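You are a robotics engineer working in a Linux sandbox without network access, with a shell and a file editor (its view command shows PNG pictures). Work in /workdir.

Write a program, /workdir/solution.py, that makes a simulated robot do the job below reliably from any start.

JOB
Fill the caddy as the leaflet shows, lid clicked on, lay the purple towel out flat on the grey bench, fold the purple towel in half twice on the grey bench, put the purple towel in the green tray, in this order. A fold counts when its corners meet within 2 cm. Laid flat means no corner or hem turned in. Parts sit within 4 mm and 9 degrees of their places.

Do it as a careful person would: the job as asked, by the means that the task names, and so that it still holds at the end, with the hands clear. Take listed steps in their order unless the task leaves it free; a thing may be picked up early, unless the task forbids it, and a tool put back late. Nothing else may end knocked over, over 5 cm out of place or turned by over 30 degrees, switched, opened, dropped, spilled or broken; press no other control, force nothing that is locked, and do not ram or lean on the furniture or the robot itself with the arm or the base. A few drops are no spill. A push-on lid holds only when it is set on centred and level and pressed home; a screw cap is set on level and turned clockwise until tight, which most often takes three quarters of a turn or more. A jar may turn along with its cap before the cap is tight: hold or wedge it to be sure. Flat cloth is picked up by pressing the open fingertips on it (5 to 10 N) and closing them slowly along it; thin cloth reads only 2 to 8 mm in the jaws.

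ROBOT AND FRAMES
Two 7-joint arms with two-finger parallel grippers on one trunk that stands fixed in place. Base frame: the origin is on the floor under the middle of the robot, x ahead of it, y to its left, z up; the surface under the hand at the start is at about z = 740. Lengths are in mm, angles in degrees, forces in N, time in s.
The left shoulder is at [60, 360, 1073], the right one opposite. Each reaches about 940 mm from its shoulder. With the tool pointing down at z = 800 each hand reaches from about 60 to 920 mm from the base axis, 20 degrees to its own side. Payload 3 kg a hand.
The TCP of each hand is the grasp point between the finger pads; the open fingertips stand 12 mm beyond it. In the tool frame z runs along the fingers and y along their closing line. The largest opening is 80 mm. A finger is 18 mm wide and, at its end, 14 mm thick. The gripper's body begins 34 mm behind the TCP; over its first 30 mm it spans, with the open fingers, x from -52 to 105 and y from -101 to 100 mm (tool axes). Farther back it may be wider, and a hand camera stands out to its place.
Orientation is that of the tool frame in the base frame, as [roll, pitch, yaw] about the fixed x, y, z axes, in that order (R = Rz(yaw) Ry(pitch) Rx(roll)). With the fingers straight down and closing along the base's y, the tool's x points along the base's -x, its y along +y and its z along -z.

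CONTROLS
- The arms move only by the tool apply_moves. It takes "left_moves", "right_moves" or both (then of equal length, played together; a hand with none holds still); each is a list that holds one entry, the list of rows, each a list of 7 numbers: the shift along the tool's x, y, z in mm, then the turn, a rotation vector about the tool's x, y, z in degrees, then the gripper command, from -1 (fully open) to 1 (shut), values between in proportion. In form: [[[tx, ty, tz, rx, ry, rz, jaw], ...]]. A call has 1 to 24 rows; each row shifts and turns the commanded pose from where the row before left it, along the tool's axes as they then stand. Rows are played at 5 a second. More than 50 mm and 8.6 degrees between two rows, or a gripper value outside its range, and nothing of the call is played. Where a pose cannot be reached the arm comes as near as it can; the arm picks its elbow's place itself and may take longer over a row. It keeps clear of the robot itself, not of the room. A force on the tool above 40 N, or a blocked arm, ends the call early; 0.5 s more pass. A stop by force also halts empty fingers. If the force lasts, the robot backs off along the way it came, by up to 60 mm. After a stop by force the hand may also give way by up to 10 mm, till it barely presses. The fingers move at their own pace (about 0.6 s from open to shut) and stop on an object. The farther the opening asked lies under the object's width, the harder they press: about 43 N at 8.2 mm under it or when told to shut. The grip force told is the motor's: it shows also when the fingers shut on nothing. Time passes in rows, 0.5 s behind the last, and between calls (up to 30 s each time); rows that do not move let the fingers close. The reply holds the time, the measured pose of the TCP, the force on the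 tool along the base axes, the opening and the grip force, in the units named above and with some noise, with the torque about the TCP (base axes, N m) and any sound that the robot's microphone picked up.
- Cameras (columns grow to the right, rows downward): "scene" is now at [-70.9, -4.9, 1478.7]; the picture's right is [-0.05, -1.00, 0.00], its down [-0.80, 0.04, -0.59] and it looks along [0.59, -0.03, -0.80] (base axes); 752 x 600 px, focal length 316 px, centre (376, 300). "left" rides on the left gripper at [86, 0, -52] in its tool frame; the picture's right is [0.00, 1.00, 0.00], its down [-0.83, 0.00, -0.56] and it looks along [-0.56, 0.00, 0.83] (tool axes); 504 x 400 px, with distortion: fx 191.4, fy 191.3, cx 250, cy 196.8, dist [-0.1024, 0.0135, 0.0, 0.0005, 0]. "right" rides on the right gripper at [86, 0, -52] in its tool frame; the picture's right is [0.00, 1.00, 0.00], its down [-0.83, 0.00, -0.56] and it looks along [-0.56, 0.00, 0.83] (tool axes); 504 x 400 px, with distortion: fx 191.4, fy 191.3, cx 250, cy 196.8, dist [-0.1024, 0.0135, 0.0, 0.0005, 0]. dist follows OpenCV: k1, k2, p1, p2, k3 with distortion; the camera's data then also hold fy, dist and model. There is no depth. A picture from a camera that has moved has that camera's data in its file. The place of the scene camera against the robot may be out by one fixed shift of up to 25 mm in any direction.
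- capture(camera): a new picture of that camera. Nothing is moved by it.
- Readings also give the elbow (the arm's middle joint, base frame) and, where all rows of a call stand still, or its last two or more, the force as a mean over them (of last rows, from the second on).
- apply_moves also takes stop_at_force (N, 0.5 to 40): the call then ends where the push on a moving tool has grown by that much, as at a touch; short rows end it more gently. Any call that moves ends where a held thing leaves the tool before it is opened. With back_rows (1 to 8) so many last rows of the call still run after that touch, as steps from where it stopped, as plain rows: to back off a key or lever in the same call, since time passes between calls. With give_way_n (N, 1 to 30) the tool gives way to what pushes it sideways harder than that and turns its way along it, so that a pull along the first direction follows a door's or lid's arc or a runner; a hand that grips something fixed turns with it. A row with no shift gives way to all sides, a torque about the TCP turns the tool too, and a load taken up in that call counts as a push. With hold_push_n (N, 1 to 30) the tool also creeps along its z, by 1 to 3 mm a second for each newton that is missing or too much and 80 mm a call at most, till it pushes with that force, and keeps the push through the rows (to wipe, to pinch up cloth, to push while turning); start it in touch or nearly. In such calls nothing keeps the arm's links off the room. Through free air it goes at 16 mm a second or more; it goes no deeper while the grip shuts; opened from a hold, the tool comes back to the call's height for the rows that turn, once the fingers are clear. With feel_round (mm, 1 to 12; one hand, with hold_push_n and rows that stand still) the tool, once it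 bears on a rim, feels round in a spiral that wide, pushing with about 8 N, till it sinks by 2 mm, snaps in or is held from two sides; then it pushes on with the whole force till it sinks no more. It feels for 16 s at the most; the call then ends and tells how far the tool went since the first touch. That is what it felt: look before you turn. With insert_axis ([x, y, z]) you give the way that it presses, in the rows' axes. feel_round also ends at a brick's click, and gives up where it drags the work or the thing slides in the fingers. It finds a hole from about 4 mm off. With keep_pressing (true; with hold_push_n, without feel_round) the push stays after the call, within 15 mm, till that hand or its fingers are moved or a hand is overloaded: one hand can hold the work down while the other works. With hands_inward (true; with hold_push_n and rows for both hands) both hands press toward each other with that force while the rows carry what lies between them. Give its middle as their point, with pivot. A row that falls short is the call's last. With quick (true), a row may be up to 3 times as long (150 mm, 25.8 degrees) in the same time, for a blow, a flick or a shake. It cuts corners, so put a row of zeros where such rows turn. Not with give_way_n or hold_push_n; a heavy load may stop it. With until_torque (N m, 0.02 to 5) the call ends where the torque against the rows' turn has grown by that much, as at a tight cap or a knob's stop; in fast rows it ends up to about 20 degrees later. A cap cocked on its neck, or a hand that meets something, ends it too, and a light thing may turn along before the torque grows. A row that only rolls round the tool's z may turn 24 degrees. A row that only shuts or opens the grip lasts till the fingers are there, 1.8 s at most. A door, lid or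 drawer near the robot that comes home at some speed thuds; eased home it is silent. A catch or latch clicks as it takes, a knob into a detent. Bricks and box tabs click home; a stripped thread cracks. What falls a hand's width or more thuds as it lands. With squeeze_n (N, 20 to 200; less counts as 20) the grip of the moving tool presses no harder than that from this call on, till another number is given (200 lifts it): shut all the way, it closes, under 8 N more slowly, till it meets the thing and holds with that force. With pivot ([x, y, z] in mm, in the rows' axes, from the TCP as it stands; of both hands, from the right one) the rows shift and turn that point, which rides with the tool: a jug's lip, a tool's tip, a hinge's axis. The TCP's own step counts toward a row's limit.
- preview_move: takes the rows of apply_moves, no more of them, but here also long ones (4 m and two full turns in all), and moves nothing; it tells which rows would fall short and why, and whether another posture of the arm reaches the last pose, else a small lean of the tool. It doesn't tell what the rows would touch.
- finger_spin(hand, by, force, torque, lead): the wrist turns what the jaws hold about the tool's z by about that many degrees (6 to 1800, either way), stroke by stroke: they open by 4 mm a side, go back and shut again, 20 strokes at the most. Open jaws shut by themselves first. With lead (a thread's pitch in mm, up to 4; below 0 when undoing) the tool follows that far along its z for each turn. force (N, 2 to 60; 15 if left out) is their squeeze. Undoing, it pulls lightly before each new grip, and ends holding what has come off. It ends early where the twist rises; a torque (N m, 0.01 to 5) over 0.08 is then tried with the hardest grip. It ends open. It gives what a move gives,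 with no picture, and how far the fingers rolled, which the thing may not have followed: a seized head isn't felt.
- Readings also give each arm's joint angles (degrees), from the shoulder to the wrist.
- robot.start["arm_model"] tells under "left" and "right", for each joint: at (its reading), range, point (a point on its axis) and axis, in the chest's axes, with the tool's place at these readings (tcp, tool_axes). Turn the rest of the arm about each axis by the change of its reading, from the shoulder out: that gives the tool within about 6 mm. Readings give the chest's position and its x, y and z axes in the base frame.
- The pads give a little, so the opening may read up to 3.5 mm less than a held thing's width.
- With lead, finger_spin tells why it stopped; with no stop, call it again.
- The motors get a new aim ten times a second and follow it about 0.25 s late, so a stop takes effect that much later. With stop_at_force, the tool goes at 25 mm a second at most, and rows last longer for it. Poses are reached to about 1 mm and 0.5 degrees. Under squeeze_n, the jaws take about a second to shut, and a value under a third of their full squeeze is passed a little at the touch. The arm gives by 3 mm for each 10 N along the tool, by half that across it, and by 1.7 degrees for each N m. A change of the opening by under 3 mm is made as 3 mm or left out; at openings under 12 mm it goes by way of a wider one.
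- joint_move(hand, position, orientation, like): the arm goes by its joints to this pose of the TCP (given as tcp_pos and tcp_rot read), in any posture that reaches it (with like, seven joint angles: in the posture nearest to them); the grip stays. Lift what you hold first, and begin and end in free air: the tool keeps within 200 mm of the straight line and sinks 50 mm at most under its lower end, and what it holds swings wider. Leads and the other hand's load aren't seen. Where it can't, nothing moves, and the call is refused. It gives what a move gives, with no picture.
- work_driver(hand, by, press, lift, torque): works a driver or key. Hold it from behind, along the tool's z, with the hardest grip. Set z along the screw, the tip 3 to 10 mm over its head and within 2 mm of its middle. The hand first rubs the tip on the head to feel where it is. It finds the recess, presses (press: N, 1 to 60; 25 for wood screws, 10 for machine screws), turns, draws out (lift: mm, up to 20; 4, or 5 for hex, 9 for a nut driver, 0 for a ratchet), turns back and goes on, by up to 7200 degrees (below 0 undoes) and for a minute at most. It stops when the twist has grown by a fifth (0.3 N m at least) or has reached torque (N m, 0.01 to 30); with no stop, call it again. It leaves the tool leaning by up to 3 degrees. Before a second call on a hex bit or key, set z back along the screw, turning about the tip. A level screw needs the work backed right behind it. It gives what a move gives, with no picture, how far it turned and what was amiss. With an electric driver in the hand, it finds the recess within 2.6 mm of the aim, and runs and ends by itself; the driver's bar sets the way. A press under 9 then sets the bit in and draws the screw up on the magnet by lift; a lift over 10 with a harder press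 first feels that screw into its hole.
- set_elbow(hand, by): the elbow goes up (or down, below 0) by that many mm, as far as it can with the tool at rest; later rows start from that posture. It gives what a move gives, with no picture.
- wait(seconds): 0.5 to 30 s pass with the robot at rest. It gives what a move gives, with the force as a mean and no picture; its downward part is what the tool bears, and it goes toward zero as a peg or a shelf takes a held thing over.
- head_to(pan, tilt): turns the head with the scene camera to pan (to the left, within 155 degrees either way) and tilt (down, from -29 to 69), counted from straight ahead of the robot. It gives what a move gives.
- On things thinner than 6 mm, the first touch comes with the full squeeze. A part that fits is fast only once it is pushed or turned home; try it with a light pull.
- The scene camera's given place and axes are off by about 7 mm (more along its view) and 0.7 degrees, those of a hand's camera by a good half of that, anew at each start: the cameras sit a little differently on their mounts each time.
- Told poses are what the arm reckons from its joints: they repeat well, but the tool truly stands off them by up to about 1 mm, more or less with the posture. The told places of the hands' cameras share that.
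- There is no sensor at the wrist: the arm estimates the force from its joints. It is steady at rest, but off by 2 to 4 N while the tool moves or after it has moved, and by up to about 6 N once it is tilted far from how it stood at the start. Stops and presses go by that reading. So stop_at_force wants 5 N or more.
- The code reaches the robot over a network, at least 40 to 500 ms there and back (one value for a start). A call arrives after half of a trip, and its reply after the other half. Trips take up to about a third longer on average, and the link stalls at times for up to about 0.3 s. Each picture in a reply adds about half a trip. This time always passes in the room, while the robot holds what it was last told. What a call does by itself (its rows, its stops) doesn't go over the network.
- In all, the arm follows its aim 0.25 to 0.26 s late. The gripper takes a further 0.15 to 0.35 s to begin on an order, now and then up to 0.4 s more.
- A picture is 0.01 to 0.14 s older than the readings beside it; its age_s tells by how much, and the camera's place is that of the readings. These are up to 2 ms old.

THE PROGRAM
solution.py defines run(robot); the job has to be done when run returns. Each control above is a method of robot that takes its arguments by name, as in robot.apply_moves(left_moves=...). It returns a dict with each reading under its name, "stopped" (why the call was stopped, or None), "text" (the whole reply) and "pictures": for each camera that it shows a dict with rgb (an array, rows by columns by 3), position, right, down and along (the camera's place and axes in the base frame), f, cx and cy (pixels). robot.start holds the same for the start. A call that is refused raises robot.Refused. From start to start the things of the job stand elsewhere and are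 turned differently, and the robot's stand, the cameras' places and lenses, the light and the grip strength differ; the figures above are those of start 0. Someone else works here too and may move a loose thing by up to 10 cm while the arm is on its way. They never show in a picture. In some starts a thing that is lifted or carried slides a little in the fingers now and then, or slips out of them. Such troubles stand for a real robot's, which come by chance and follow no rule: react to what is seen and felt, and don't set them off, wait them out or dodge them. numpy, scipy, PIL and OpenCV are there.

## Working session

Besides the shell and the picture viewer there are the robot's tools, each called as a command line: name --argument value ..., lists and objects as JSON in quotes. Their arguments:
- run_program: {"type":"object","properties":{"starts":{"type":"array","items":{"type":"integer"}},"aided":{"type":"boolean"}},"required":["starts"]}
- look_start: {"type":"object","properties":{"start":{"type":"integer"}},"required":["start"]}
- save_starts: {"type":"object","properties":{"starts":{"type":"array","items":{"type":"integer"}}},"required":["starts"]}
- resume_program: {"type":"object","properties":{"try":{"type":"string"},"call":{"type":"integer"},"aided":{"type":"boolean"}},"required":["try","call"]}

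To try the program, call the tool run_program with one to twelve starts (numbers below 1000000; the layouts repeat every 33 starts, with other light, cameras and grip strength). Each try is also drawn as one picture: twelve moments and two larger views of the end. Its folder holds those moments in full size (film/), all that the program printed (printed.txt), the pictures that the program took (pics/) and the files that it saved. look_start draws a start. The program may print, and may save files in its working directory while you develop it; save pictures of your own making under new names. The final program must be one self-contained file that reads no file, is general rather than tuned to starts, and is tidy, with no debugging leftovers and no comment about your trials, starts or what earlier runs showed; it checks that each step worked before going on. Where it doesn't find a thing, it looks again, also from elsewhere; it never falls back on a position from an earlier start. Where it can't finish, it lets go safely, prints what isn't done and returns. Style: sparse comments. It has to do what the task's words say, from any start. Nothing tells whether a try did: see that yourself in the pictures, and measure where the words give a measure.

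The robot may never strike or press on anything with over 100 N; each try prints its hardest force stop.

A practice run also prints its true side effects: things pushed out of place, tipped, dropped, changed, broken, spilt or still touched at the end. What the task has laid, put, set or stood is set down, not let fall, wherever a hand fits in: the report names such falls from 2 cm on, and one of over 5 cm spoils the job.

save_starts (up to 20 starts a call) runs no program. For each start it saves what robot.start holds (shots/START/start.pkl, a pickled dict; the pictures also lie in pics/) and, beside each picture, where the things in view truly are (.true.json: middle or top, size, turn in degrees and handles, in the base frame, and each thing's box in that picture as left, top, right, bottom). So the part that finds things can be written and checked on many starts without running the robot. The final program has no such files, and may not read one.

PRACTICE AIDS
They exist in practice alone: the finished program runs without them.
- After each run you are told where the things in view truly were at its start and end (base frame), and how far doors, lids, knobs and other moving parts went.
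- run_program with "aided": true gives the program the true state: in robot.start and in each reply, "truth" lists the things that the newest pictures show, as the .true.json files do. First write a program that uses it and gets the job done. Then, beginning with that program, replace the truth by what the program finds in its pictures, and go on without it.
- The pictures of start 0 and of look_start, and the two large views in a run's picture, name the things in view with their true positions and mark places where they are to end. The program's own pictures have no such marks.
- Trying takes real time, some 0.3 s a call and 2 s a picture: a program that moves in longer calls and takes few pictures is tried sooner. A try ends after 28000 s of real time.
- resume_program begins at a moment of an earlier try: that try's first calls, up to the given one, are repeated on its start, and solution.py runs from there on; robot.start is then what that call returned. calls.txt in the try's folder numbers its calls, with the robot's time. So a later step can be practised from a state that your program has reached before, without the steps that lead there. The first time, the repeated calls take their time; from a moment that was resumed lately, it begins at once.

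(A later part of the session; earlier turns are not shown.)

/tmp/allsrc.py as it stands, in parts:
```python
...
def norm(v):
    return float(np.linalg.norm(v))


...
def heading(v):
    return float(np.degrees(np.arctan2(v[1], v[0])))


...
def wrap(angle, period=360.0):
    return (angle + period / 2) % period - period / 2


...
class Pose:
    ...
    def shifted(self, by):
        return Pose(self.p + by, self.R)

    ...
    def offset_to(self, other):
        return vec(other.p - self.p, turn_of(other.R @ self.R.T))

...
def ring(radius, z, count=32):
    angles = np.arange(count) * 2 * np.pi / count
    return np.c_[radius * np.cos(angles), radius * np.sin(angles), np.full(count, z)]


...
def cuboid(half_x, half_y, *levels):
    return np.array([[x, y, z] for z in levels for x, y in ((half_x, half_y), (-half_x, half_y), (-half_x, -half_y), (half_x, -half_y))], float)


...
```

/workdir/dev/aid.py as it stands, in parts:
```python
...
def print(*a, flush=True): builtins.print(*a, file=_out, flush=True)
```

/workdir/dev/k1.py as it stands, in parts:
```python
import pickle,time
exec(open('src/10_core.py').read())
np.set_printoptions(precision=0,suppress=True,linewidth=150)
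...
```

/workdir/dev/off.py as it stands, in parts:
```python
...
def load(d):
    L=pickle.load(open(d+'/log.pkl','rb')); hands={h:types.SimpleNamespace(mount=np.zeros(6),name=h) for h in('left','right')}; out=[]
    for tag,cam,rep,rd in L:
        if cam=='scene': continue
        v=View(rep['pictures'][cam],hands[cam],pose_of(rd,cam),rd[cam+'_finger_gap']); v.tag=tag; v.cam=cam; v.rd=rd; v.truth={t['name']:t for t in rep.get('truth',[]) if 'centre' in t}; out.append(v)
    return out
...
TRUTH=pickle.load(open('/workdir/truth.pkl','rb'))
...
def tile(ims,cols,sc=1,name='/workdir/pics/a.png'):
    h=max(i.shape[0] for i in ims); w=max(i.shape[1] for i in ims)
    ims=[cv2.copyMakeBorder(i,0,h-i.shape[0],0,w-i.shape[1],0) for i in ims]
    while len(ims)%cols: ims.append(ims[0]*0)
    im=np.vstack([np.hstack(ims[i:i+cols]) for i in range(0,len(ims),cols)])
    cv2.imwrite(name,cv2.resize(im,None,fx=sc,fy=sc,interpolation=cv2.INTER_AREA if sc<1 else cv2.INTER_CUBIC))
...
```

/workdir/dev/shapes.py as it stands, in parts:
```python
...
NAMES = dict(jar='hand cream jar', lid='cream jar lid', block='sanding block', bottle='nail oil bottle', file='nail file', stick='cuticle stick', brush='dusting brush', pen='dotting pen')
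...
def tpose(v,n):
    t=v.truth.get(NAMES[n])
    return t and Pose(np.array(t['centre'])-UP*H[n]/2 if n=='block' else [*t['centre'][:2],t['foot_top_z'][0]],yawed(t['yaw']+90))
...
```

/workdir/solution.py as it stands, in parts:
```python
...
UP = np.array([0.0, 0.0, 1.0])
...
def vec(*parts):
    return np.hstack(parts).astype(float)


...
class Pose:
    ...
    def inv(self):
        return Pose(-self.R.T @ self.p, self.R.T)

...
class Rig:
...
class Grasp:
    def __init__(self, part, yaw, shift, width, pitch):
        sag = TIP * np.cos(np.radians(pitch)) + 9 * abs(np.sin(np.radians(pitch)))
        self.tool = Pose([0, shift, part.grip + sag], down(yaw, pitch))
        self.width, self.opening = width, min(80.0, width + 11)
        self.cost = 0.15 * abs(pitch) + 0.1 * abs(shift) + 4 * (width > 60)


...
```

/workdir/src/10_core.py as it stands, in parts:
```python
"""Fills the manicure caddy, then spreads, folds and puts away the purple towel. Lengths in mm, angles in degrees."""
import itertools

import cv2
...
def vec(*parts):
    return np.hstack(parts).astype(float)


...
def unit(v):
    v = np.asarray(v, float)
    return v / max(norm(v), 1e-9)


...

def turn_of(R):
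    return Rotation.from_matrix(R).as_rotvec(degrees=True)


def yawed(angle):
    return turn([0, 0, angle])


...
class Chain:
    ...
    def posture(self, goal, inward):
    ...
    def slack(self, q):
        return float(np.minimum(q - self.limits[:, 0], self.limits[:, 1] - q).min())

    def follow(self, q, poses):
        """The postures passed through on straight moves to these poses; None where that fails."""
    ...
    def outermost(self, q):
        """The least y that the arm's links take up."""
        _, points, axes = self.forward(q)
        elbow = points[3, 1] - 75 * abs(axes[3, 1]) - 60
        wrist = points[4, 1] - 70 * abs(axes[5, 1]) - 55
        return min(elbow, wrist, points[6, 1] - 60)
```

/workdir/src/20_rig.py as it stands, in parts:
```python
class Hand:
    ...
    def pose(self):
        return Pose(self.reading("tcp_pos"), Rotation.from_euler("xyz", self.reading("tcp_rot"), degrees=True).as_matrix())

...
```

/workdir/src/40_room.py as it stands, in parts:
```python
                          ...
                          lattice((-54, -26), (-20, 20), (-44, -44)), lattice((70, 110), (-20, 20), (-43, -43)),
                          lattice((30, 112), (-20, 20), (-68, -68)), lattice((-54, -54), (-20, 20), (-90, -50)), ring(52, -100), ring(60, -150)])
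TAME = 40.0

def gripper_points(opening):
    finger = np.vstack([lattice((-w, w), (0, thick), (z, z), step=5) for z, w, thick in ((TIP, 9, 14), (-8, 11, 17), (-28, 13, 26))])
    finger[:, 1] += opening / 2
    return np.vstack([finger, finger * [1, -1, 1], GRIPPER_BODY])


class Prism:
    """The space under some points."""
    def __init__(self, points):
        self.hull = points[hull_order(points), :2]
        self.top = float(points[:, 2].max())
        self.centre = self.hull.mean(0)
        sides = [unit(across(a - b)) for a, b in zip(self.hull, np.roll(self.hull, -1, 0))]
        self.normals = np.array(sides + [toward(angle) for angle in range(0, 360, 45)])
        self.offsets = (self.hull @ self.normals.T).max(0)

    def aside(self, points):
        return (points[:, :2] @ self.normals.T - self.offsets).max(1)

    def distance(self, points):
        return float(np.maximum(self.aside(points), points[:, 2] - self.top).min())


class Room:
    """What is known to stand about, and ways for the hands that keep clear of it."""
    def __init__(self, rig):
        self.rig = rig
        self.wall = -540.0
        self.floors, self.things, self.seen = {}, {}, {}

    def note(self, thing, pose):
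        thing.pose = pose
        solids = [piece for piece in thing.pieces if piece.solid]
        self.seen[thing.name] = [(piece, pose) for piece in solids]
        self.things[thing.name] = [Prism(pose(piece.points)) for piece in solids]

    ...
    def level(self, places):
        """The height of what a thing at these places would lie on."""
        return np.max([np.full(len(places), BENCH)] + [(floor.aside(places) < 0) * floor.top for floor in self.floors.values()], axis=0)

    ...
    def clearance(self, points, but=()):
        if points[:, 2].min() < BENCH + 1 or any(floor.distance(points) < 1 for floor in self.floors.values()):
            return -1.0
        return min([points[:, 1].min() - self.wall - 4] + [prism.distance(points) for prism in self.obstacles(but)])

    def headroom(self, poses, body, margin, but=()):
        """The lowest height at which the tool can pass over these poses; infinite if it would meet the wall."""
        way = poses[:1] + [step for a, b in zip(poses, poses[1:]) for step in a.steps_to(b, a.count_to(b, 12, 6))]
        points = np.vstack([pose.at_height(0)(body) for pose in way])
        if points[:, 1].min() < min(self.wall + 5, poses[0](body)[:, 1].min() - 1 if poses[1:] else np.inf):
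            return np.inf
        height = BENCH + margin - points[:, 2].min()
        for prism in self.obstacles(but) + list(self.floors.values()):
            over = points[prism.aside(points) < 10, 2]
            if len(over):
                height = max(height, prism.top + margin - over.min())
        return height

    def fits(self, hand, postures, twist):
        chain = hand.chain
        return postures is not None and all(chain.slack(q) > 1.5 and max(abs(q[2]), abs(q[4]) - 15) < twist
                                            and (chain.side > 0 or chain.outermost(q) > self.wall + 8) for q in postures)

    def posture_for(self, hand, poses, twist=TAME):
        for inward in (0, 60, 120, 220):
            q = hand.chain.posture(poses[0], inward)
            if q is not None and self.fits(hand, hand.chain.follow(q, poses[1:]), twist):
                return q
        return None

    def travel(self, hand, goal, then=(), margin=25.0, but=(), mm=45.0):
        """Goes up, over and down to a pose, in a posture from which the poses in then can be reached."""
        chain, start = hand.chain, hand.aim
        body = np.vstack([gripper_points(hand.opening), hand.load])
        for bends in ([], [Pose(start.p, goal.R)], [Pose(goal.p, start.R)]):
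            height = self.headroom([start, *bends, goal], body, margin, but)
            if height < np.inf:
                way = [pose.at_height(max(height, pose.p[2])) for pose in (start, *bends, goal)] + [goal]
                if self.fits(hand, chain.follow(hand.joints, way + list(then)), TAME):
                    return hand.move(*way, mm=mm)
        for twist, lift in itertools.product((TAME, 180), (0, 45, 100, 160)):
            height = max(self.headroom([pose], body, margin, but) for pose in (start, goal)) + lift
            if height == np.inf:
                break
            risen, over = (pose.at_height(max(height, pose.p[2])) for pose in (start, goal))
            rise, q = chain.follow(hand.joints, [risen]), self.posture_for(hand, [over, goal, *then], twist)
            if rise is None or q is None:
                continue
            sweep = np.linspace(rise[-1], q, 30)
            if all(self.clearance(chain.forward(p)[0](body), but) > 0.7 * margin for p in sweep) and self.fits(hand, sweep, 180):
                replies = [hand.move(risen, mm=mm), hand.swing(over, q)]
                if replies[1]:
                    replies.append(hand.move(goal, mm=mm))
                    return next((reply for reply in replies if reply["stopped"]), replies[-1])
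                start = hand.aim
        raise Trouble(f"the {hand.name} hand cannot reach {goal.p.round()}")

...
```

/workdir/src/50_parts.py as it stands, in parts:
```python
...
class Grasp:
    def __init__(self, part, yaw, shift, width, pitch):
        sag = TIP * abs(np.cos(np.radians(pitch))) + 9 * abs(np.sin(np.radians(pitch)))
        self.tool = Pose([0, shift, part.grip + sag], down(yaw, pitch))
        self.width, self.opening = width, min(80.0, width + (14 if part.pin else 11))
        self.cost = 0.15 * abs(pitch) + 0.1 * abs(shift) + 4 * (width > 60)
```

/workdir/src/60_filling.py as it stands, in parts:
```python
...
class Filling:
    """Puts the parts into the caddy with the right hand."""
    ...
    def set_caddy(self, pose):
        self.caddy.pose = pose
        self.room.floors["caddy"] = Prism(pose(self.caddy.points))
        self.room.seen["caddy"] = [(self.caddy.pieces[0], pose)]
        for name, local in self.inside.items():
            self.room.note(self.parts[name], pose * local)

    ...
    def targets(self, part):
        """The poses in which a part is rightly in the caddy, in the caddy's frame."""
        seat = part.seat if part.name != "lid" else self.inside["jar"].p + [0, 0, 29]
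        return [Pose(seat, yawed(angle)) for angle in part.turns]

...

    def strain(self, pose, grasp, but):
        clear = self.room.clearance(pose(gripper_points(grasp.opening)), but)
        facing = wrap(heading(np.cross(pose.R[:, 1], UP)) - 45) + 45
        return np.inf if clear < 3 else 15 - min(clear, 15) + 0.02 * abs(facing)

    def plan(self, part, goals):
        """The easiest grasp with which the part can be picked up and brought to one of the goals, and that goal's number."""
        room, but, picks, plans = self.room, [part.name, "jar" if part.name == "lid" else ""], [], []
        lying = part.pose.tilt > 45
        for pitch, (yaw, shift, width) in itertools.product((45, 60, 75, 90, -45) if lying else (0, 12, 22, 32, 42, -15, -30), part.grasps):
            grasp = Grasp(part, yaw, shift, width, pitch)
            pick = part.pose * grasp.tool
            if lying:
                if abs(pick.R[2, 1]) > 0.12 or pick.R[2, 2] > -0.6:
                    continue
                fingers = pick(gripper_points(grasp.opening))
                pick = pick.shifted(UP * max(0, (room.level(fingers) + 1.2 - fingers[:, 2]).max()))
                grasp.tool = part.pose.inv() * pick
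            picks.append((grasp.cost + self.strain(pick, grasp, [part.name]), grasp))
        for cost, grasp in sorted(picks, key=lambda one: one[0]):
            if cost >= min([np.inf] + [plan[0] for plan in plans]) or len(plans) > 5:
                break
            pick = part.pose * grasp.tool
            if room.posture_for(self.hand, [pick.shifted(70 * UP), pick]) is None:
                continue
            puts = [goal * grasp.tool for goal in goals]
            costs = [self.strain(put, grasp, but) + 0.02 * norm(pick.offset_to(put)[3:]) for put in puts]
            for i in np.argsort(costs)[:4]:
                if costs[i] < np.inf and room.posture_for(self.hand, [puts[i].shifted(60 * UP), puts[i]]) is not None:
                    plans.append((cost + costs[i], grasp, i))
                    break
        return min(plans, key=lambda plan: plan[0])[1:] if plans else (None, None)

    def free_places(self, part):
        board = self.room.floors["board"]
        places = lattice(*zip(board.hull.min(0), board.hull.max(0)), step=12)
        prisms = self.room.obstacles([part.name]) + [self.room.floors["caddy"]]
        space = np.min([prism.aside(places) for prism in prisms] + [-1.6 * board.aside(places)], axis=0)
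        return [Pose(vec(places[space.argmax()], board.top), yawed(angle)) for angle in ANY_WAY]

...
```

```bash
cd /workdir/dev; cat > p1.py <<'E'
from shapes import *
import time
def setup(s):
    st=pickle.load(open('/workdir/shots/%d/start.pkl'%s,'rb')); rig=Rig(types.SimpleNamespace(start=st)); room=Room(rig); F=Filling(rig,room); T=TRUTH[s]
    c=T['wooden caddy']['centre']; F.set_caddy(Pose([c[0],c[1],748])); board=F.caddy.pose*Pose([-105,0,0]); room.wall=c[1]-290
    room.floors['board']=Prism(board(cuboid(165,120,0))); behind=Pose([c[0],c[1],0])
    room.things["behind"] = [Prism(behind(cuboid(150, 600, 810) + [235, 300, 0]))]+[Prism(behind(cuboid(100, 400, top) + [x + 100, 380, 0])) for x, top in ((110, 880), (135, 950), (160, 1010))]
    room.note(F.holder,board*Pose([-136,-60,0]))
    for n,p in F.parts.items():
        t=T.get(NAMES[n])
        if t is None or 'yaw' not in t:
            if p.pin: room.note(p,F.holder.pose*Pose([0,p.socket,2]))
            continue
        room.note(p,tpose(types.SimpleNamespace(truth=T),n))
    return F
def ypr(R): return '%d/%d'%(heading(np.cross(R[:,1],UP)),np.degrees(np.arctan2(R[2,0],-R[2,2])))
if __name__=='__main__':
  for s in (map(int,sys.argv[1:]) if sys.argv[1:] else range(33)):
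    F=setup(s); out=[]; t0=time.time()
    for n,p in F.parts.items():
        if p.pose is None: out.append(n+'?'); continue
        tg=F.targets(p); g,i=F.plan(p,[F.caddy.pose*t for t in tg])
        if g is None:
            g2,i2=F.plan(p,F.free_places(p)); out.append(n.upper()+(' NONE' if g2 is None else ' ASIDE')); 
            if g2 is None: continue
            i=0
        else:
            pick=p.pose*g.tool; put=F.caddy.pose*tg[i]*g.tool
            out.append('%s %s>%s%s'%(n[:3],ypr(pick.R),ypr(put.R).split('/')[0],(' w%d s%d'%(g.width,g.tool.p[1]) if n=='block' else '')))
        F.inside[n]=tg[i]; F.room.note(p,F.caddy.pose*tg[i])
    print(s,' | '.join(out),'%.0fs'%(time.time()-t0),flush=True)
E
time python p1.py
```

```text
0 jar -14/0>0 | lid 6/0>0 | blo 48/0>90 w24 s18 | bot 28/0>-75 | sti -75/22>164 | fil 0/22>0 | bru 4/0>29 | pen -14/12>-119 13s
1 jar -64/0>-60 | lid 75/22>75 | blo 68/22>0 w70 s0 | bot 172/0>75 | STICK NONE | FILE NONE | bru -2/0>0 | pen -59/22>-119 16s
2 jar 14/0>0 | lid 45/32>30 | BLOCK ASIDE | bot 30/0>-90 | STICK NONE | FILE NONE | bru -3/12>0 | pen -59/22>-119 16s
3 jar -108/-29>0 | lid -14/0>-14 | blo 60/12>-90 w24 s0 | bot 61/0>-105 | sti -75/22>164 | fil 0/22>0 | bru 20/0>29 | pen -14/12>-119 13s
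4 jar 45/0>30 | lid 14/0>0 | blo -54/0>-90 w24 s0 | bot -1/0>-45 | STICK NONE | FILE NONE | bru -1/0>0 | pen -59/22>-119 12s
5 jar -30/0>0 | lid 1/0>0 | BLOCK NONE | bot -7/0>105 | STICK NONE | FILE NONE | bru 21/0>0 | pen -59/22>-119 16s
6 jar 0/0>0 | lid 14/12>14 | blo 47/0>90 w24 s0 | bot 55/32>45 | STICK NONE | FILE NONE | bru 1/12>0 | pen -59/22>-119 15s
7 jar 0/0>0 | lid -90/0>0 | blo 13/12>89 w24 s-18 | bot -5/12>90 | STICK NONE | FILE NONE | bru 45/0>30 | pen -59/22>-119 11s
8 jar 6/0>0 | lid 75/22>75 | blo -39/0>-90 w24 s0 | bot -9/22>180 | STICK NONE | FILE NONE | bru -5/0>0 | pen -59/22>-119 12s
9 jar 0/0>0 | lid -105/0>-14 | blo 16/12>0 w70 s0 | bot -1/12>180 | sti -75/22>164 | fil 0/22>0 | bru 44/0>29 | pen -14/12>-119 8s
10 jar -30/0>0 | lid 90/22>14 | blo 27/12>-90 w24 s-18 | bot 44/0>-90 | STICK NONE | FILE NONE | bru 9/12>0 | pen -59/22>-119 10s
11 jar 0/0>0 | lid 75/22>75 | blo -34/12>89 w24 s0 | bot 10/22>-59 | sti 59/0>14 | fil 0/0>0 | bru 15/0>29 | pen 29/0>59 6s
12 jar -35/-14>0 | lid -1/0>0 | blo -2/12>0 w70 s0 | bot 19/0>-45 | STICK NONE | FILE NONE | bru -5/0>0 | pen -59/22>-119 7s
13 jar 0/0>0 | lid 35/0>14 | BLOCK NONE | bot -1/0>-149 | STICK NONE | FILE NONE | bru 0/12>0 | pen -59/22>-119 12s
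14 jar 45/0>30 | lid 90/22>14 | blo -44/0>-90 w24 s0 | bot 45/0>45 | STICK NONE | FILE NONE | bru 4/0>0 | pen -59/22>-119 11s
15 jar 29/12>29 | lid 59/32>45 | block? | bot 28/0>45 | STICK NONE | FILE NONE | bru -3/0>0 | pen -59/22>-119 10s
16 jar 75/12>15 | LID NONE | blo 99/12>90 w24 s18 | bot -43/0>135 | STICK NONE | FILE NONE | bru 36/12>30 | pen -59/22>-119 10s
17 jar 14/0>0 | lid -78/0>-14 | blo 19/32>0 w70 s0 | bot -3/12>150 | STICK NONE | FILE NONE | bru 5/12>0 | pen -59/22>-119 12s
18 jar 14/0>0 | lid -90/0>0 | blo 116/12>-90 w24 s-18 | bot -5/12>180 | STICK NONE | FILE NONE | bru -35/0>-14 | pen -59/22>-119 12s
19 jar 31/12>15 | lid -73/0>-30 | blo 100/42>89 w24 s-18 | bot -171/-14>-30 | sti -75/22>164 | fil 0/22>0 | bru 4/0>29 | pen -14/12>-119 12s
20 jar -25/0>-14 | lid -3/0>0 | blo 46/12>90 w24 s-18 | bot -3/12>105 | STICK NONE | FILE NONE | bru -2/22>0 | pen -59/22>-119 10s
21 jar 60/12>29 | lid 90/32>14 | blo 64/0>89 w24 s18 | bot -44/0>105 | STICK NONE | FILE NONE | bru -1/0>0 | pen -59/22>-119 12s
22 jar 7/0>0 | lid 59/32>45 | BLOCK NONE | bot -178/0>0 | sti -75/22>164 | fil 0/22>0 | bru 23/0>29 | pen -14/12>-119 11s
23 jar 3/0>0 | lid 0/22>0 | blo 6/0>90 w24 s18 | bot 9/12>105 | STICK NONE | FILE NONE | bru -5/0>0 | pen -59/22>-119 8s
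24 jar 29/0>15 | lid -48/0>-14 | BLOCK NONE | bot 50/0>-59 | STICK NONE | FILE NONE | bru -3/12>0 | pen -59/22>-119 8s
25 jar 59/12>0 | lid 0/0>0 | blo 8/0>0 w70 s0 | bot -19/0>-45 | STICK NONE | FILE NONE | bru 1/0>0 | pen -59/22>-119 9s
26 jar 29/0>15 | lid -90/0>0 | blo 44/12>0 w70 s0 | bot -3/12>105 | STICK NONE | FILE NONE | bru -13/12>0 | pen -59/22>-119 9s
27 jar 59/0>29 | lid 14/12>14 | blo 90/22>90 w24 s18 | bot 45/0>45 | sti -75/22>164 | fil 0/22>0 | bru 9/0>29 | pen -14/12>-119 7s
28 jar 0/0>0 | lid 14/32>0 | BLOCK ASIDE | bot 19/22>29 | STICK NONE | FILE NONE | bru 4/22>0 | pen -59/22>-119 8s
29 jar 0/0>0 | lid 45/32>30 | blo 50/22>0 w70 s0 | bot -32/0>135 | STICK NONE | FILE NONE | bru 0/12>0 | pen -59/22>-119 8s
30 jar -75/0>0 | LID NONE | blo 21/12>89 w24 s0 | bot 41/0>-45 | sti -75/22>164 | fil 0/22>0 | bru 3/0>30 | pen -14/12>-119 6s
31 jar 139/0>29 | lid 0/0>0 | BLOCK NONE | bot 3/0>-90 | STICK NONE | FILE NONE | bru -6/12>0 | pen -59/22>-119 9s
32 jar -7/0>0 | lid -105/0>-14 | blo -42/32>89 w24 s18 | bot -176/0>75 | sti -75/12>0 | fil 0/22>0 | bru 9/0>29 | pen -14/12>-119 7s
real	5m48.849s
user	5m19.549s
sys	0m27.764s
```

```bash
cd /workdir/dev; cat > p2.py <<'E'
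from p1 import *
ims=[]
for s,n in ((16,'lid'),(30,'lid'),(5,'block'),(13,'block'),(22,'block'),(24,'block'),(31,'block'),(2,'block'),(28,'block'),(19,'block')):
    F=setup(s); room=F.room
    for m,p in F.parts.items():
        if m==n: break
        F.inside[m]=F.targets(p)[0]; room.note(p,F.caddy.pose*F.inside[m])
    p=F.parts[n]; ok=[]
    for pitch,(yaw,shift,width) in itertools.product((0,12,22,32,42,52,-15,-30,-42),p.grasps):
        g=Grasp(p,yaw,shift,width,pitch); pick=p.pose*g.tool; c=room.clearance(pick(gripper_points(g.opening)),[n])
        if c>1.5:
            w=[pick.shifted(50*UP),pick]
            ok.append((c,ypr(pick.R),shift,width,'T' if room.posture_for(F.hand,w) is not None else 'W' if room.posture_for(F.hand,w,180) is not None else '-','L' if room.posture_for(F.hand.rig.left,w,180) is not None else '-'))
    ok.sort(key=lambda o:-o[0])
    print(s,n,p.pose.p,'r %d'%norm(p.pose.p[:2]-[60,-360]),len(ok),' '.join('%s,%d,%d:%.0f%s%s'%(o[1],o[2],o[3],o[0],o[4],o[5]) for o in ok[:9]), 'W:',sum(o[4]=='W' for o in ok))
    im=np.full((460,400,3),255,np.uint8); f=lambda h:np.c_[-(h[:,1]-F.caddy.pose.p[1])+160,640-h[:,0]].astype(np.int32)
    for k,pr in list(room.floors.items())+[(k,q) for k,v in room.things.items() for q in v if k!='behind']: cv2.polylines(im,[f(pr.hull)],True,(0,0,255) if k==n else (0,0,0))
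    cv2.putText(im,str(s),(5,20),0,.7,(0,0,0)); ims.append(im)
tile(ims,5,.8)
E
python p2.py
```

```text
16 lid [ 388. -213.  748.] r 359 11 -75/-29,0,42:10WL 105/22,0,42:10WL 105/31,0,42:9WL 119/32,0,42:7WL -75/-14,0,42:7WL -59/-29,0,42:6WL 90/42,0,42:2TL 105/42,0,42:2WL 119/42,0,42:2WL W: 8
30 lid [ 388. -313.  748.] r 331 20 -75/-14,0,42:13WL 105/22,0,42:12WL -75/-29,0,42:11WL 105/31,0,42:11WL 90/22,0,42:11WL 105/42,0,42:11WL -90/-14,0,42:11WL -90/-29,0,42:10WL 90/32,0,42:9WL W: 15
5 block [ 436. -507.  740.] r 403 1 -91/-29,0,70:2W- W: 1
13 block [ 327. -433.  740.] r 276 1 101/12,0,70:5WL W: 1
22 block [ 264. -420.  740.] r 212 5 -2/-29,0,70:22-L 178/52,0,70:21-L -2/-14,0,70:10-L 178/42,0,70:8-L 178/12,0,70:2-L W: 0
24 block [ 328. -479.  740.] r 293 2 100/52,0,70:11W- 100/42,0,70:4WL W: 2
31 block [ 259. -368.  740.] r 199 26 75/-14,18,24:20-- -104/22,18,24:19-- -104/12,18,24:19-- 75/-29,18,24:18-- -104/31,18,24:18-- -14/-29,0,70:17-L 166/52,0,70:15-L -104/0,18,24:13-L 75/0,18,24:13-- W: 0
2 block [ 312. -219.  748.] r 288 18 73/52,0,70:19TL 163/12,18,24:12WL -17/-14,18,24:12WL 163/22,18,24:11WL -17/-29,18,24:11WL 163/31,18,24:11WL 163/42,18,24:11-L 163/52,18,24:11WL -107/-29,0,70:10WL W: 15
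28 block [ 310. -232.  748.] r 280 3 100/52,0,70:13WL -80/-29,0,70:10WL 100/42,0,70:4WL W: 3
19 block [ 263. -274.  740.] r 220 47 100/52,-18,24:80TL -79/-29,-18,24:80-L -79/-14,-18,24:65-L -79/-29,0,24:64-L 100/52,0,24:63TL 100/42,-18,24:61WL -79/-29,18,24:54-L -79/-14,0,24:54-L -79/0,-18,24:52-L W: 3
```

View /workdir/pics/a.png

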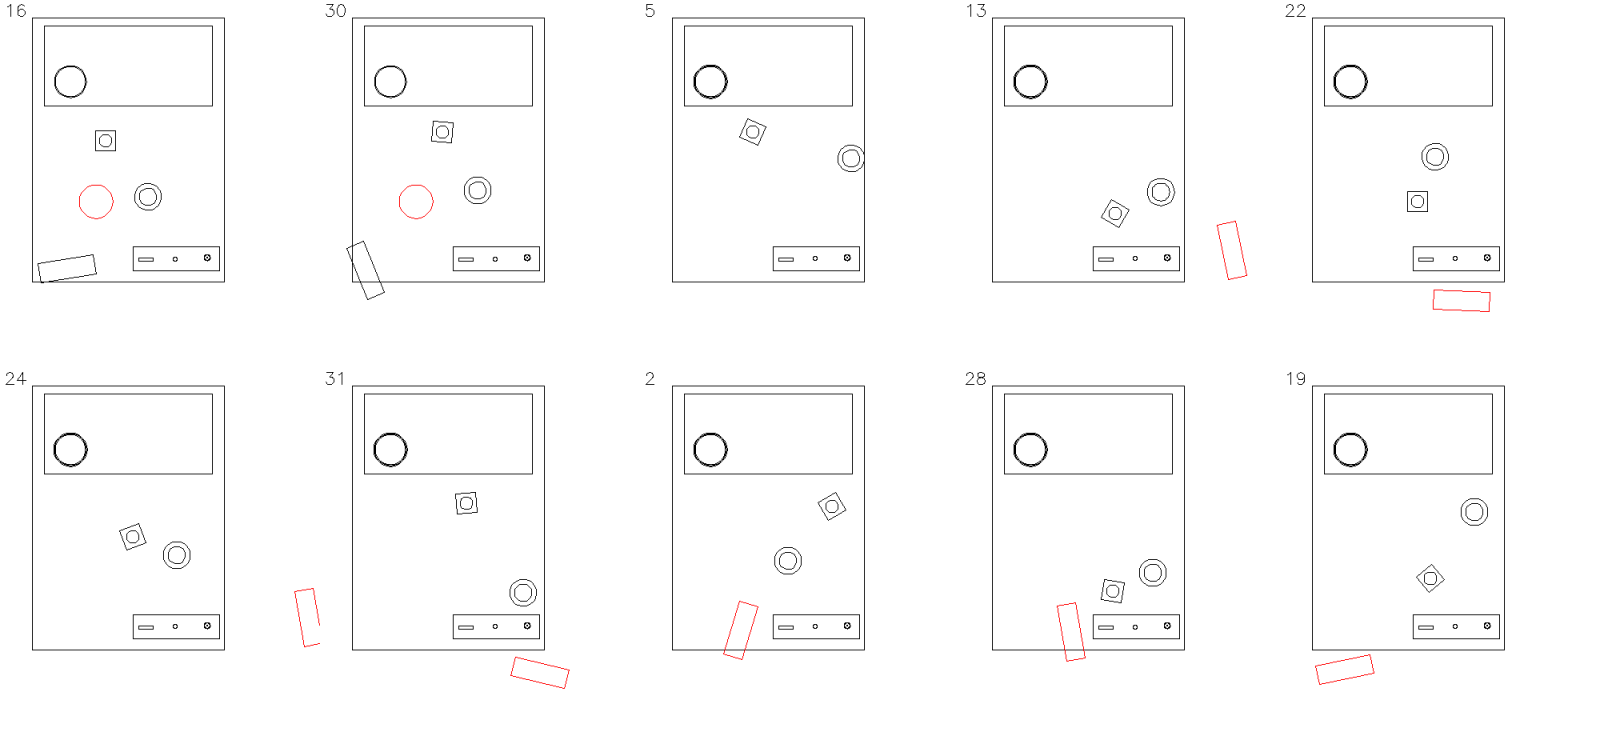

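```bash
cd /workdir; python - <<'E'
s=open('src/40_room.py').read()
s=s.replace("max(abs(q[2]), abs(q[4]) - 15) < twist","max(abs(q[2]), abs(q[4]) - 55) < twist")
s=s.replace("ring(52, -100), ring(60, -150)])","ring(52, -100), ring(60, -150), ring(55, -240)])")
s=s.replace('''        self.floors, self.things, self.seen = {}, {}, {}
''','''        self.floors, self.seen = {}, {}
        self.things = {"robot": [Prism(ring(70, 1150) + vec(chain.shoulder[:2], 0)) for chain in rig.chains.values()]}
''')
open('src/40_room.py','w').write(s)
s=open('src/50_parts.py').read()
s=s.replace("def __init__(self, part, yaw, shift, width, pitch):","def __init__(self, part, yaw, shift, width, pitch, higher):")
s=s.replace("part.grip + sag]","part.grip + higher + sag]").replace("+ 0.1 * abs(shift) +","+ 0.1 * abs(shift) + 0.2 * higher +")
s=s.replace("min(80.0, width + (14 if part.pin else 11))","min(80.0, width + 11)")
open('src/50_parts.py','w').write(s)
s=open('src/60_filling.py').read()
a=s.index("    def strain("); b=s.index("    def free_places(")
s=s[:a]+'''    def strain(self, pose, grasp, but):
        clear = self.room.clearance(pose(gripper_points(grasp.opening)), but)
        facing = wrap(heading(np.cross(pose.R[:, 1], UP)) - 45) + 45
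        return np.inf if clear < 1.5 else 15 - min(clear, 15) + 30 * (clear < 3) + 0.02 * abs(facing)

    def awkwardness(self, hand, pose):
        way = [pose.shifted(60 * UP), pose]
        return next((cost for twist, cost in ((TAME, 0), (180, 10)) if self.room.posture_for(hand, way, twist) is not None), np.inf)

    def grasps(self, part):
        lying = part.pose.tilt > 45
        pitches = (45, 60, 75, 90, -45) if lying else (0, 12, 22, 32, 42, 52, -15, -30)
        for pitch, (yaw, shift, width), higher in itertools.product(pitches, part.grasps, (0, 10, 20) if part.pin and not lying else (0,)):
            grasp = Grasp(part, yaw, shift, width, pitch, higher)
            if lying:
                pick = part.pose * grasp.tool
                if abs(pick.R[2, 1]) > 0.12 or pick.R[2, 2] > -0.6:
                    continue
                fingers = pick(gripper_points(grasp.opening))
                grasp.tool = part.pose.inv() * pick.shifted(UP * max(0, (self.room.level(fingers) + 1.2 - fingers[:, 2]).max()))
            yield grasp

    def plan(self, hand, part, goals):
        """The easiest grasp with which the part can be picked up and brought to one of the goals: its cost, itself, and that goal."""
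        but, plans = [part.name, "jar" if part.name == "lid" else ""], [(np.inf, None, None)]
        picks = [(grasp.cost + self.strain(part.pose * grasp.tool, grasp, [part.name]), grasp) for grasp in self.grasps(part)]
        for cost, grasp in sorted(picks, key=lambda one: one[0]):
            if cost >= min(plan[0] for plan in plans) or len(plans) > 12:
                break
            pick = part.pose * grasp.tool
            cost += self.awkwardness(hand, pick)
            if cost < np.inf:
                costs = [self.strain(goal * grasp.tool, grasp, but) + 0.02 * norm(pick.offset_to(goal * grasp.tool)[3:]) for goal in goals]
                for i in np.argsort(costs)[:4]:
                    if cost + costs[i] < min(plan[0] for plan in plans):
                        plans.append((cost + costs[i] + self.awkwardness(hand, goals[i] * grasp.tool), grasp, goals[i]))
        return min(plans, key=lambda plan: plan[0])

'''+s[b:]
open('src/60_filling.py','w').write(s)
s=open('dev/p1.py').read()
a=s.index("        tg=F.targets(p)"); b=s.index("        F.inside[n]=tg")
s=s[:a]+'''        tg=F.targets(p); c,g,goal=F.plan(F.hand,p,[F.caddy.pose*t for t in tg]); kind=''; i=0
        if c>40 and not p.pin:
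            for kind_,h,pen in (('ASIDE ',F.hand,15),('LEFT ',F.hand.rig.left,35)):
                r=F.plan(h,p,F.free_places(p))
                if r[0]+pen<c: c,g,goal=r[0]+pen,*r[1:]; kind=kind_
        if g is None: out.append(n.upper()+' NONE'); continue
        pick=p.pose*g.tool; put=goal*g.tool
        if c>19 or s<5: out.append('%s%s c%d %s>%s%s'%(kind,n[:3],c,ypr(pick.R),ypr(put.R).split('/')[0],(' w%d s%d'%(g.width,g.tool.p[1]) if n=='block' else ' z%d'%g.tool.p[2] if p.pin else '')))
'''+s[b:]
open('dev/p1.py','w').write(s)
E
cd dev; (python p1.py $(seq 0 16) > /tmp/a.txt & python p1.py $(seq 17 32) > /tmp/b.txt; wait); cat /tmp/a.txt /tmp/b.txt
```

```text
Still running in the background as job /tmp/bash_jobs.1000/9ea4598404e5 (pid 4386).
```

```bash
cat /tmp/a.txt /tmp/b.txt; top -bn1 | head -12
```

```text
0 jar c0 -14/0>0 | lid c0 6/0>0 | blo c7 -42/12>0 w70 s0 | bot c4 28/0>-75 | sti c13 90/-29>30 z106 | fil c11 0/22>0 z106 | bru c1 4/0>29 | pen c5 0/12>0 z103 45s
1 jar c2 -64/0>-60 | lid c8 75/22>75 | blo c21 68/22>0 w70 s0 | bot c6 172/0>75 | sti c15 75/22>150 z106 | fil c6 0/12>0 z95 | bru c1 12/0>29 | pen c8 -14/22>-119 z84 49s
2 jar c0 14/0>0 | lid c10 45/32>30 | blo c31 -17/0>-90 w24 s18 | bot c4 30/0>-90 | sti c15 105/-29>14 z106 | fil c6 0/12>0 z95 | bru c1 11/0>29 | pen c8 -14/22>-119 z84 41s
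3 jar c15 -108/-29>0 | lid c3 -14/0>-14 | blo c8 -29/22>0 w70 s0 | bot c6 61/0>-105 | sti c13 90/-29>30 z106 | fil c11 0/22>0 z106 | bru c1 20/0>29 | pen c5 0/12>0 z103 37s
4 jar c1 45/0>30 | lid c10 14/0>0 | blo c7 36/12>0 w70 s0 | bot c1 -1/0>-45 | sti c15 75/22>150 z106 | fil c6 0/12>0 z95 | bru c1 28/0>29 | pen c8 -14/22>-119 z84 57s
5 ASIDE blo c79 -91/-29>-90 w70 s0 72s
6  65s
7  52s
8  45s
9  37s
10  51s
11  22s
17  50s
18  50s
19 blo c24 100/42>89 w24 s18 44s
20  44s
21  55s
22 LEFT blo c48 -2/-14>-45 w70 s0 42s
23  64s
24 ASIDE blo c44 100/52>75 w70 s0 58s
25  51s
26  53s
27  36s
28 blo c36 -80/-29>0 w70 s0 43s
top - 20:46:50 up  3:06,  0 users,  load average: 2.00, 1.84, 1.22
Tasks: 84 total, 3 running, 81 sleep, 0 d-sleep, 0 stopped, 0 zombie
%Cpu(s): 97.8 us,  2.2 sy,  0.0 ni,  0.0 id,  0.0 wa,  0.0 hi,  0.0 si,  0.0 st 
MiB Mem :   3984.7 total,   3490.0 free,    461.4 used,    255.6 buff/cache     
MiB Swap:      0.0 total,      0.0 free,      0.0 used.   3523.3 avail Mem 

  PID USER      PR  NI    VIRT    RES    SHR S  %CPU  %MEM     TIME+ COMMAND
 4390 agent     20   0  494224 107432  46724 R  97.5   2.6   9:44.37 python3.13
 4393 agent     20   0  491704 104912  46736 R  97.5   2.6   9:45.90 python3.13
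    1 root      10 -10   65668  13080   9928 S   0.0   0.3   0:58.93 process_a+
    2 root      20   0       0      0      0 S   0.0   0.0   0:00.00 kthreadd
    3 root      20   0       0      0      0 S   0.0   0.0   0:00.00 pool_work+
```

```bash
kill -- -$(cat /tmp/bash_jobs.1000/9ea4598404e5/pid); cd /workdir; python - <<'E'
s=open('src/10_core.py').read()
s=s.replace("import itertools\n","import functools\nimport itertools\n")
s=s.replace('''def turn_of(R):
    return Rotation.from_matrix(R).as_rotvec(degrees=True)
''','''def turn_of(R):
    sine = np.array([R[2, 1] - R[1, 2], R[0, 2] - R[2, 0], R[1, 0] - R[0, 1]]) / 2
    cosine = (np.trace(R) - 1) / 2
    if cosine < -0.9:
        return Rotation.from_matrix(R).as_rotvec(degrees=True)
    return np.degrees(np.arctan2(norm(sine), cosine)) * unit(sine)
''')
s=s.replace("    return np.hstack(parts).astype(float)","    return np.concatenate(parts, axis=None).astype(float)")
open('src/10_core.py','w').write(s)
s=open('src/40_room.py').read()
s=s.replace("def gripper_points(opening):","@functools.lru_cache(64)\ndef gripper_points(opening):")
s=s.replace('''        self.centre = self.hull.mean(0)
''','''        self.centre = self.hull.mean(0)
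        self.radius = float(np.linalg.norm(self.hull - self.centre, axis=1).max())
''')
s=s.replace('''    def distance(self, points):
        return float(np.maximum(self.aside(points), points[:, 2] - self.top).min())
''','''    def near(self, points, within):
        return points[(np.abs(points[:, 0] - self.centre[0]) < self.radius + within) & (np.abs(points[:, 1] - self.centre[1]) < self.radius + within)]

    def distance(self, points, most=30.0):
        points = self.near(points[points[:, 2] < self.top + most], most)
        return float(np.maximum(self.aside(points), points[:, 2] - self.top).min(initial=most))
''')
s=s.replace("        return (points[:, :2] @ self.normals.T - self.offsets).max(1)","        return (self.normals @ points[:, :2].T - self.offsets[:, None]).max(0)")
s=s.replace("floor.distance(points) < 1","floor.distance(points, 2) < 1")
s=s.replace('''            over = points[prism.aside(points) < 10, 2]
            if len(over):
                height = max(height, prism.top + margin - over.min())
''','''            near = prism.near(points, 10)
            height = max(height, prism.top + margin - near[prism.aside(near) < 10, 2].min(initial=np.inf))
''')
a=s.index("    def fits("); b=s.index("    def travel(")
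s=s[:a]+'''    def twist(self, hand, postures):
        """How contorted the arm gets in these postures; infinite if it cannot take them or would touch the wall."""
        chain = hand.chain
        if postures is None or any(chain.slack(q) < 1.5 or (chain.side < 0 and chain.outermost(q) < self.wall + 8) for q in postures):
            return np.inf
        return max(max(abs(q[2]), abs(q[4]) - 55) for q in postures)

    def posture_for(self, hand, poses):
        """The least contorted posture from which these poses can be passed, and its twist."""
        best = None, np.inf
        for inward in (0, 60, 120, 220):
            q = hand.chain.posture(poses[0], inward)
            if q is not None and best[1] > abs(q[2]):
                best = min(best, (q, self.twist(hand, hand.chain.follow(q, poses[1:]))), key=lambda one: one[1])
            if best[1] < TAME:
                break
        return best

'''+s[b:]
s=s.replace("if self.fits(hand, chain.follow(hand.joints, way + list(then)), TAME):","if self.twist(hand, chain.follow(hand.joints, way + list(then))) < TAME:")
s=s.replace("for twist, lift in itertools.product((TAME, 180), (0, 45, 100, 160)):","for limit, lift in itertools.product((TAME, 180), (0, 45, 100, 160)):")
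s=s.replace('''            rise, q = chain.follow(hand.joints, [risen]), self.posture_for(hand, [over, goal, *then], twist)
            if rise is None or q is None:''','''            rise, (q, twist) = chain.follow(hand.joints, [risen]), self.posture_for(hand, [over, goal, *then])
            if rise is None or twist > limit:''')
s=s.replace("and self.fits(hand, sweep, 180):","and self.twist(hand, sweep) < np.inf:")
open('src/40_room.py','w').write(s)
s=open('src/60_filling.py').read()
s=s.replace('''        way = [pose.shifted(60 * UP), pose]
        return next((cost for twist, cost in ((TAME, 0), (180, 10)) if self.room.posture_for(hand, way, twist) is not None), np.inf)
''','''        twist = self.room.posture_for(hand, [pose.shifted(60 * UP), pose])[1]
        return 0 if twist < TAME else 6 + twist / 20
''')
a=s.index("        but, plans = [part.name"); b=s.index("    def free_places(")
s=s[:a]+'''        but, best, tries = [part.name, "jar" if part.name == "lid" else ""], (np.inf, None, None), 0
        picks = [(grasp.cost + self.strain(part.pose * grasp.tool, grasp, [part.name]), grasp) for grasp in self.grasps(part)]
        for cost, grasp in sorted(picks, key=lambda one: one[0]):
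            if cost >= best[0] - 2 or tries > 12:
                break
            pick = part.pose * grasp.tool
            cost += self.awkwardness(hand, pick)
            if cost < best[0]:
                tries += best[1] is not None
                costs = [cost + self.strain(goal * grasp.tool, grasp, but) + 0.02 * norm(pick.offset_to(goal * grasp.tool)[3:]) for goal in goals]
                for i in np.argsort(costs)[:4]:
                    if costs[i] < best[0]:
                        best = min(best, (costs[i] + self.awkwardness(hand, goals[i] * grasp.tool), grasp, goals[i]), key=lambda plan: plan[0])
        return best

'''+s[b:]
open('src/60_filling.py','w').write(s)
E
cd dev; export OMP_NUM_THREADS=1 OPENBLAS_NUM_THREADS=1; python -m cProfile -s tottime p1.py 1 | head -24
```

```text
1 jar c2 -64/0>0 | lid c8 75/22>15 | blo c21 68/22>0 w70 s0 | bot c6 172/0>75 | sti c15 75/22>150 z106 | fil c6 0/12>0 z95 | bru c1 -2/0>29 | pen c8 0/22>-120 z84 9s
         4560280 function calls (4543925 primitive calls) in 9.857 seconds

   Ordered by: internal time

   ncalls  tottime  percall  cumtime  percall filename:lineno(function)
    10588    1.040    0.000    2.143    0.000 allsrc.py:151(forward)
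    52007    0.980    0.000    2.372    0.000 allsrc.py:559(distance)
    80649    0.840    0.000    0.840    0.000 {Rodrigues}
    52007    0.696    0.000    0.696    0.000 allsrc.py:556(near)
     1765    0.482    0.000    5.338    0.003 allsrc.py:160(converge)
    23026    0.463    0.000    1.620    0.000 numeric.py:1556(cross)
   138311    0.414    0.000    0.631    0.000 numeric.py:1420(normalize_axis_tuple)
    52007    0.380    0.000    0.559    0.000 allsrc.py:553(aside)
    69138    0.288    0.000    1.049    0.000 numeric.py:1482(moveaxis)
   120500    0.275    0.000    0.275    0.000 {method 'reduce' of 'numpy.ufunc' objects}
    11108    0.193    0.000    0.575    0.000 allsrc.py:59(turn_of)
    80649    0.176    0.000    1.051    0.000 allsrc.py:55(turn)
     8513    0.154    0.000    0.326    0.000 _linalg.py:382(solve)
    38366    0.145    0.000    0.260    0.000 _linalg.py:2623(norm)
    67/64    0.094    0.001    0.099    0.002 {built-in method _imp.create_dynamic}
    22212    0.090    0.000    0.112    0.000 allsrc.py:26(vec)
    19572    0.086    0.000    0.178    0.000 shape_base.py:220(vstack)
526413/525096    0.084    0.000    0.084    0.000 {built-in method builtins.len}
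```

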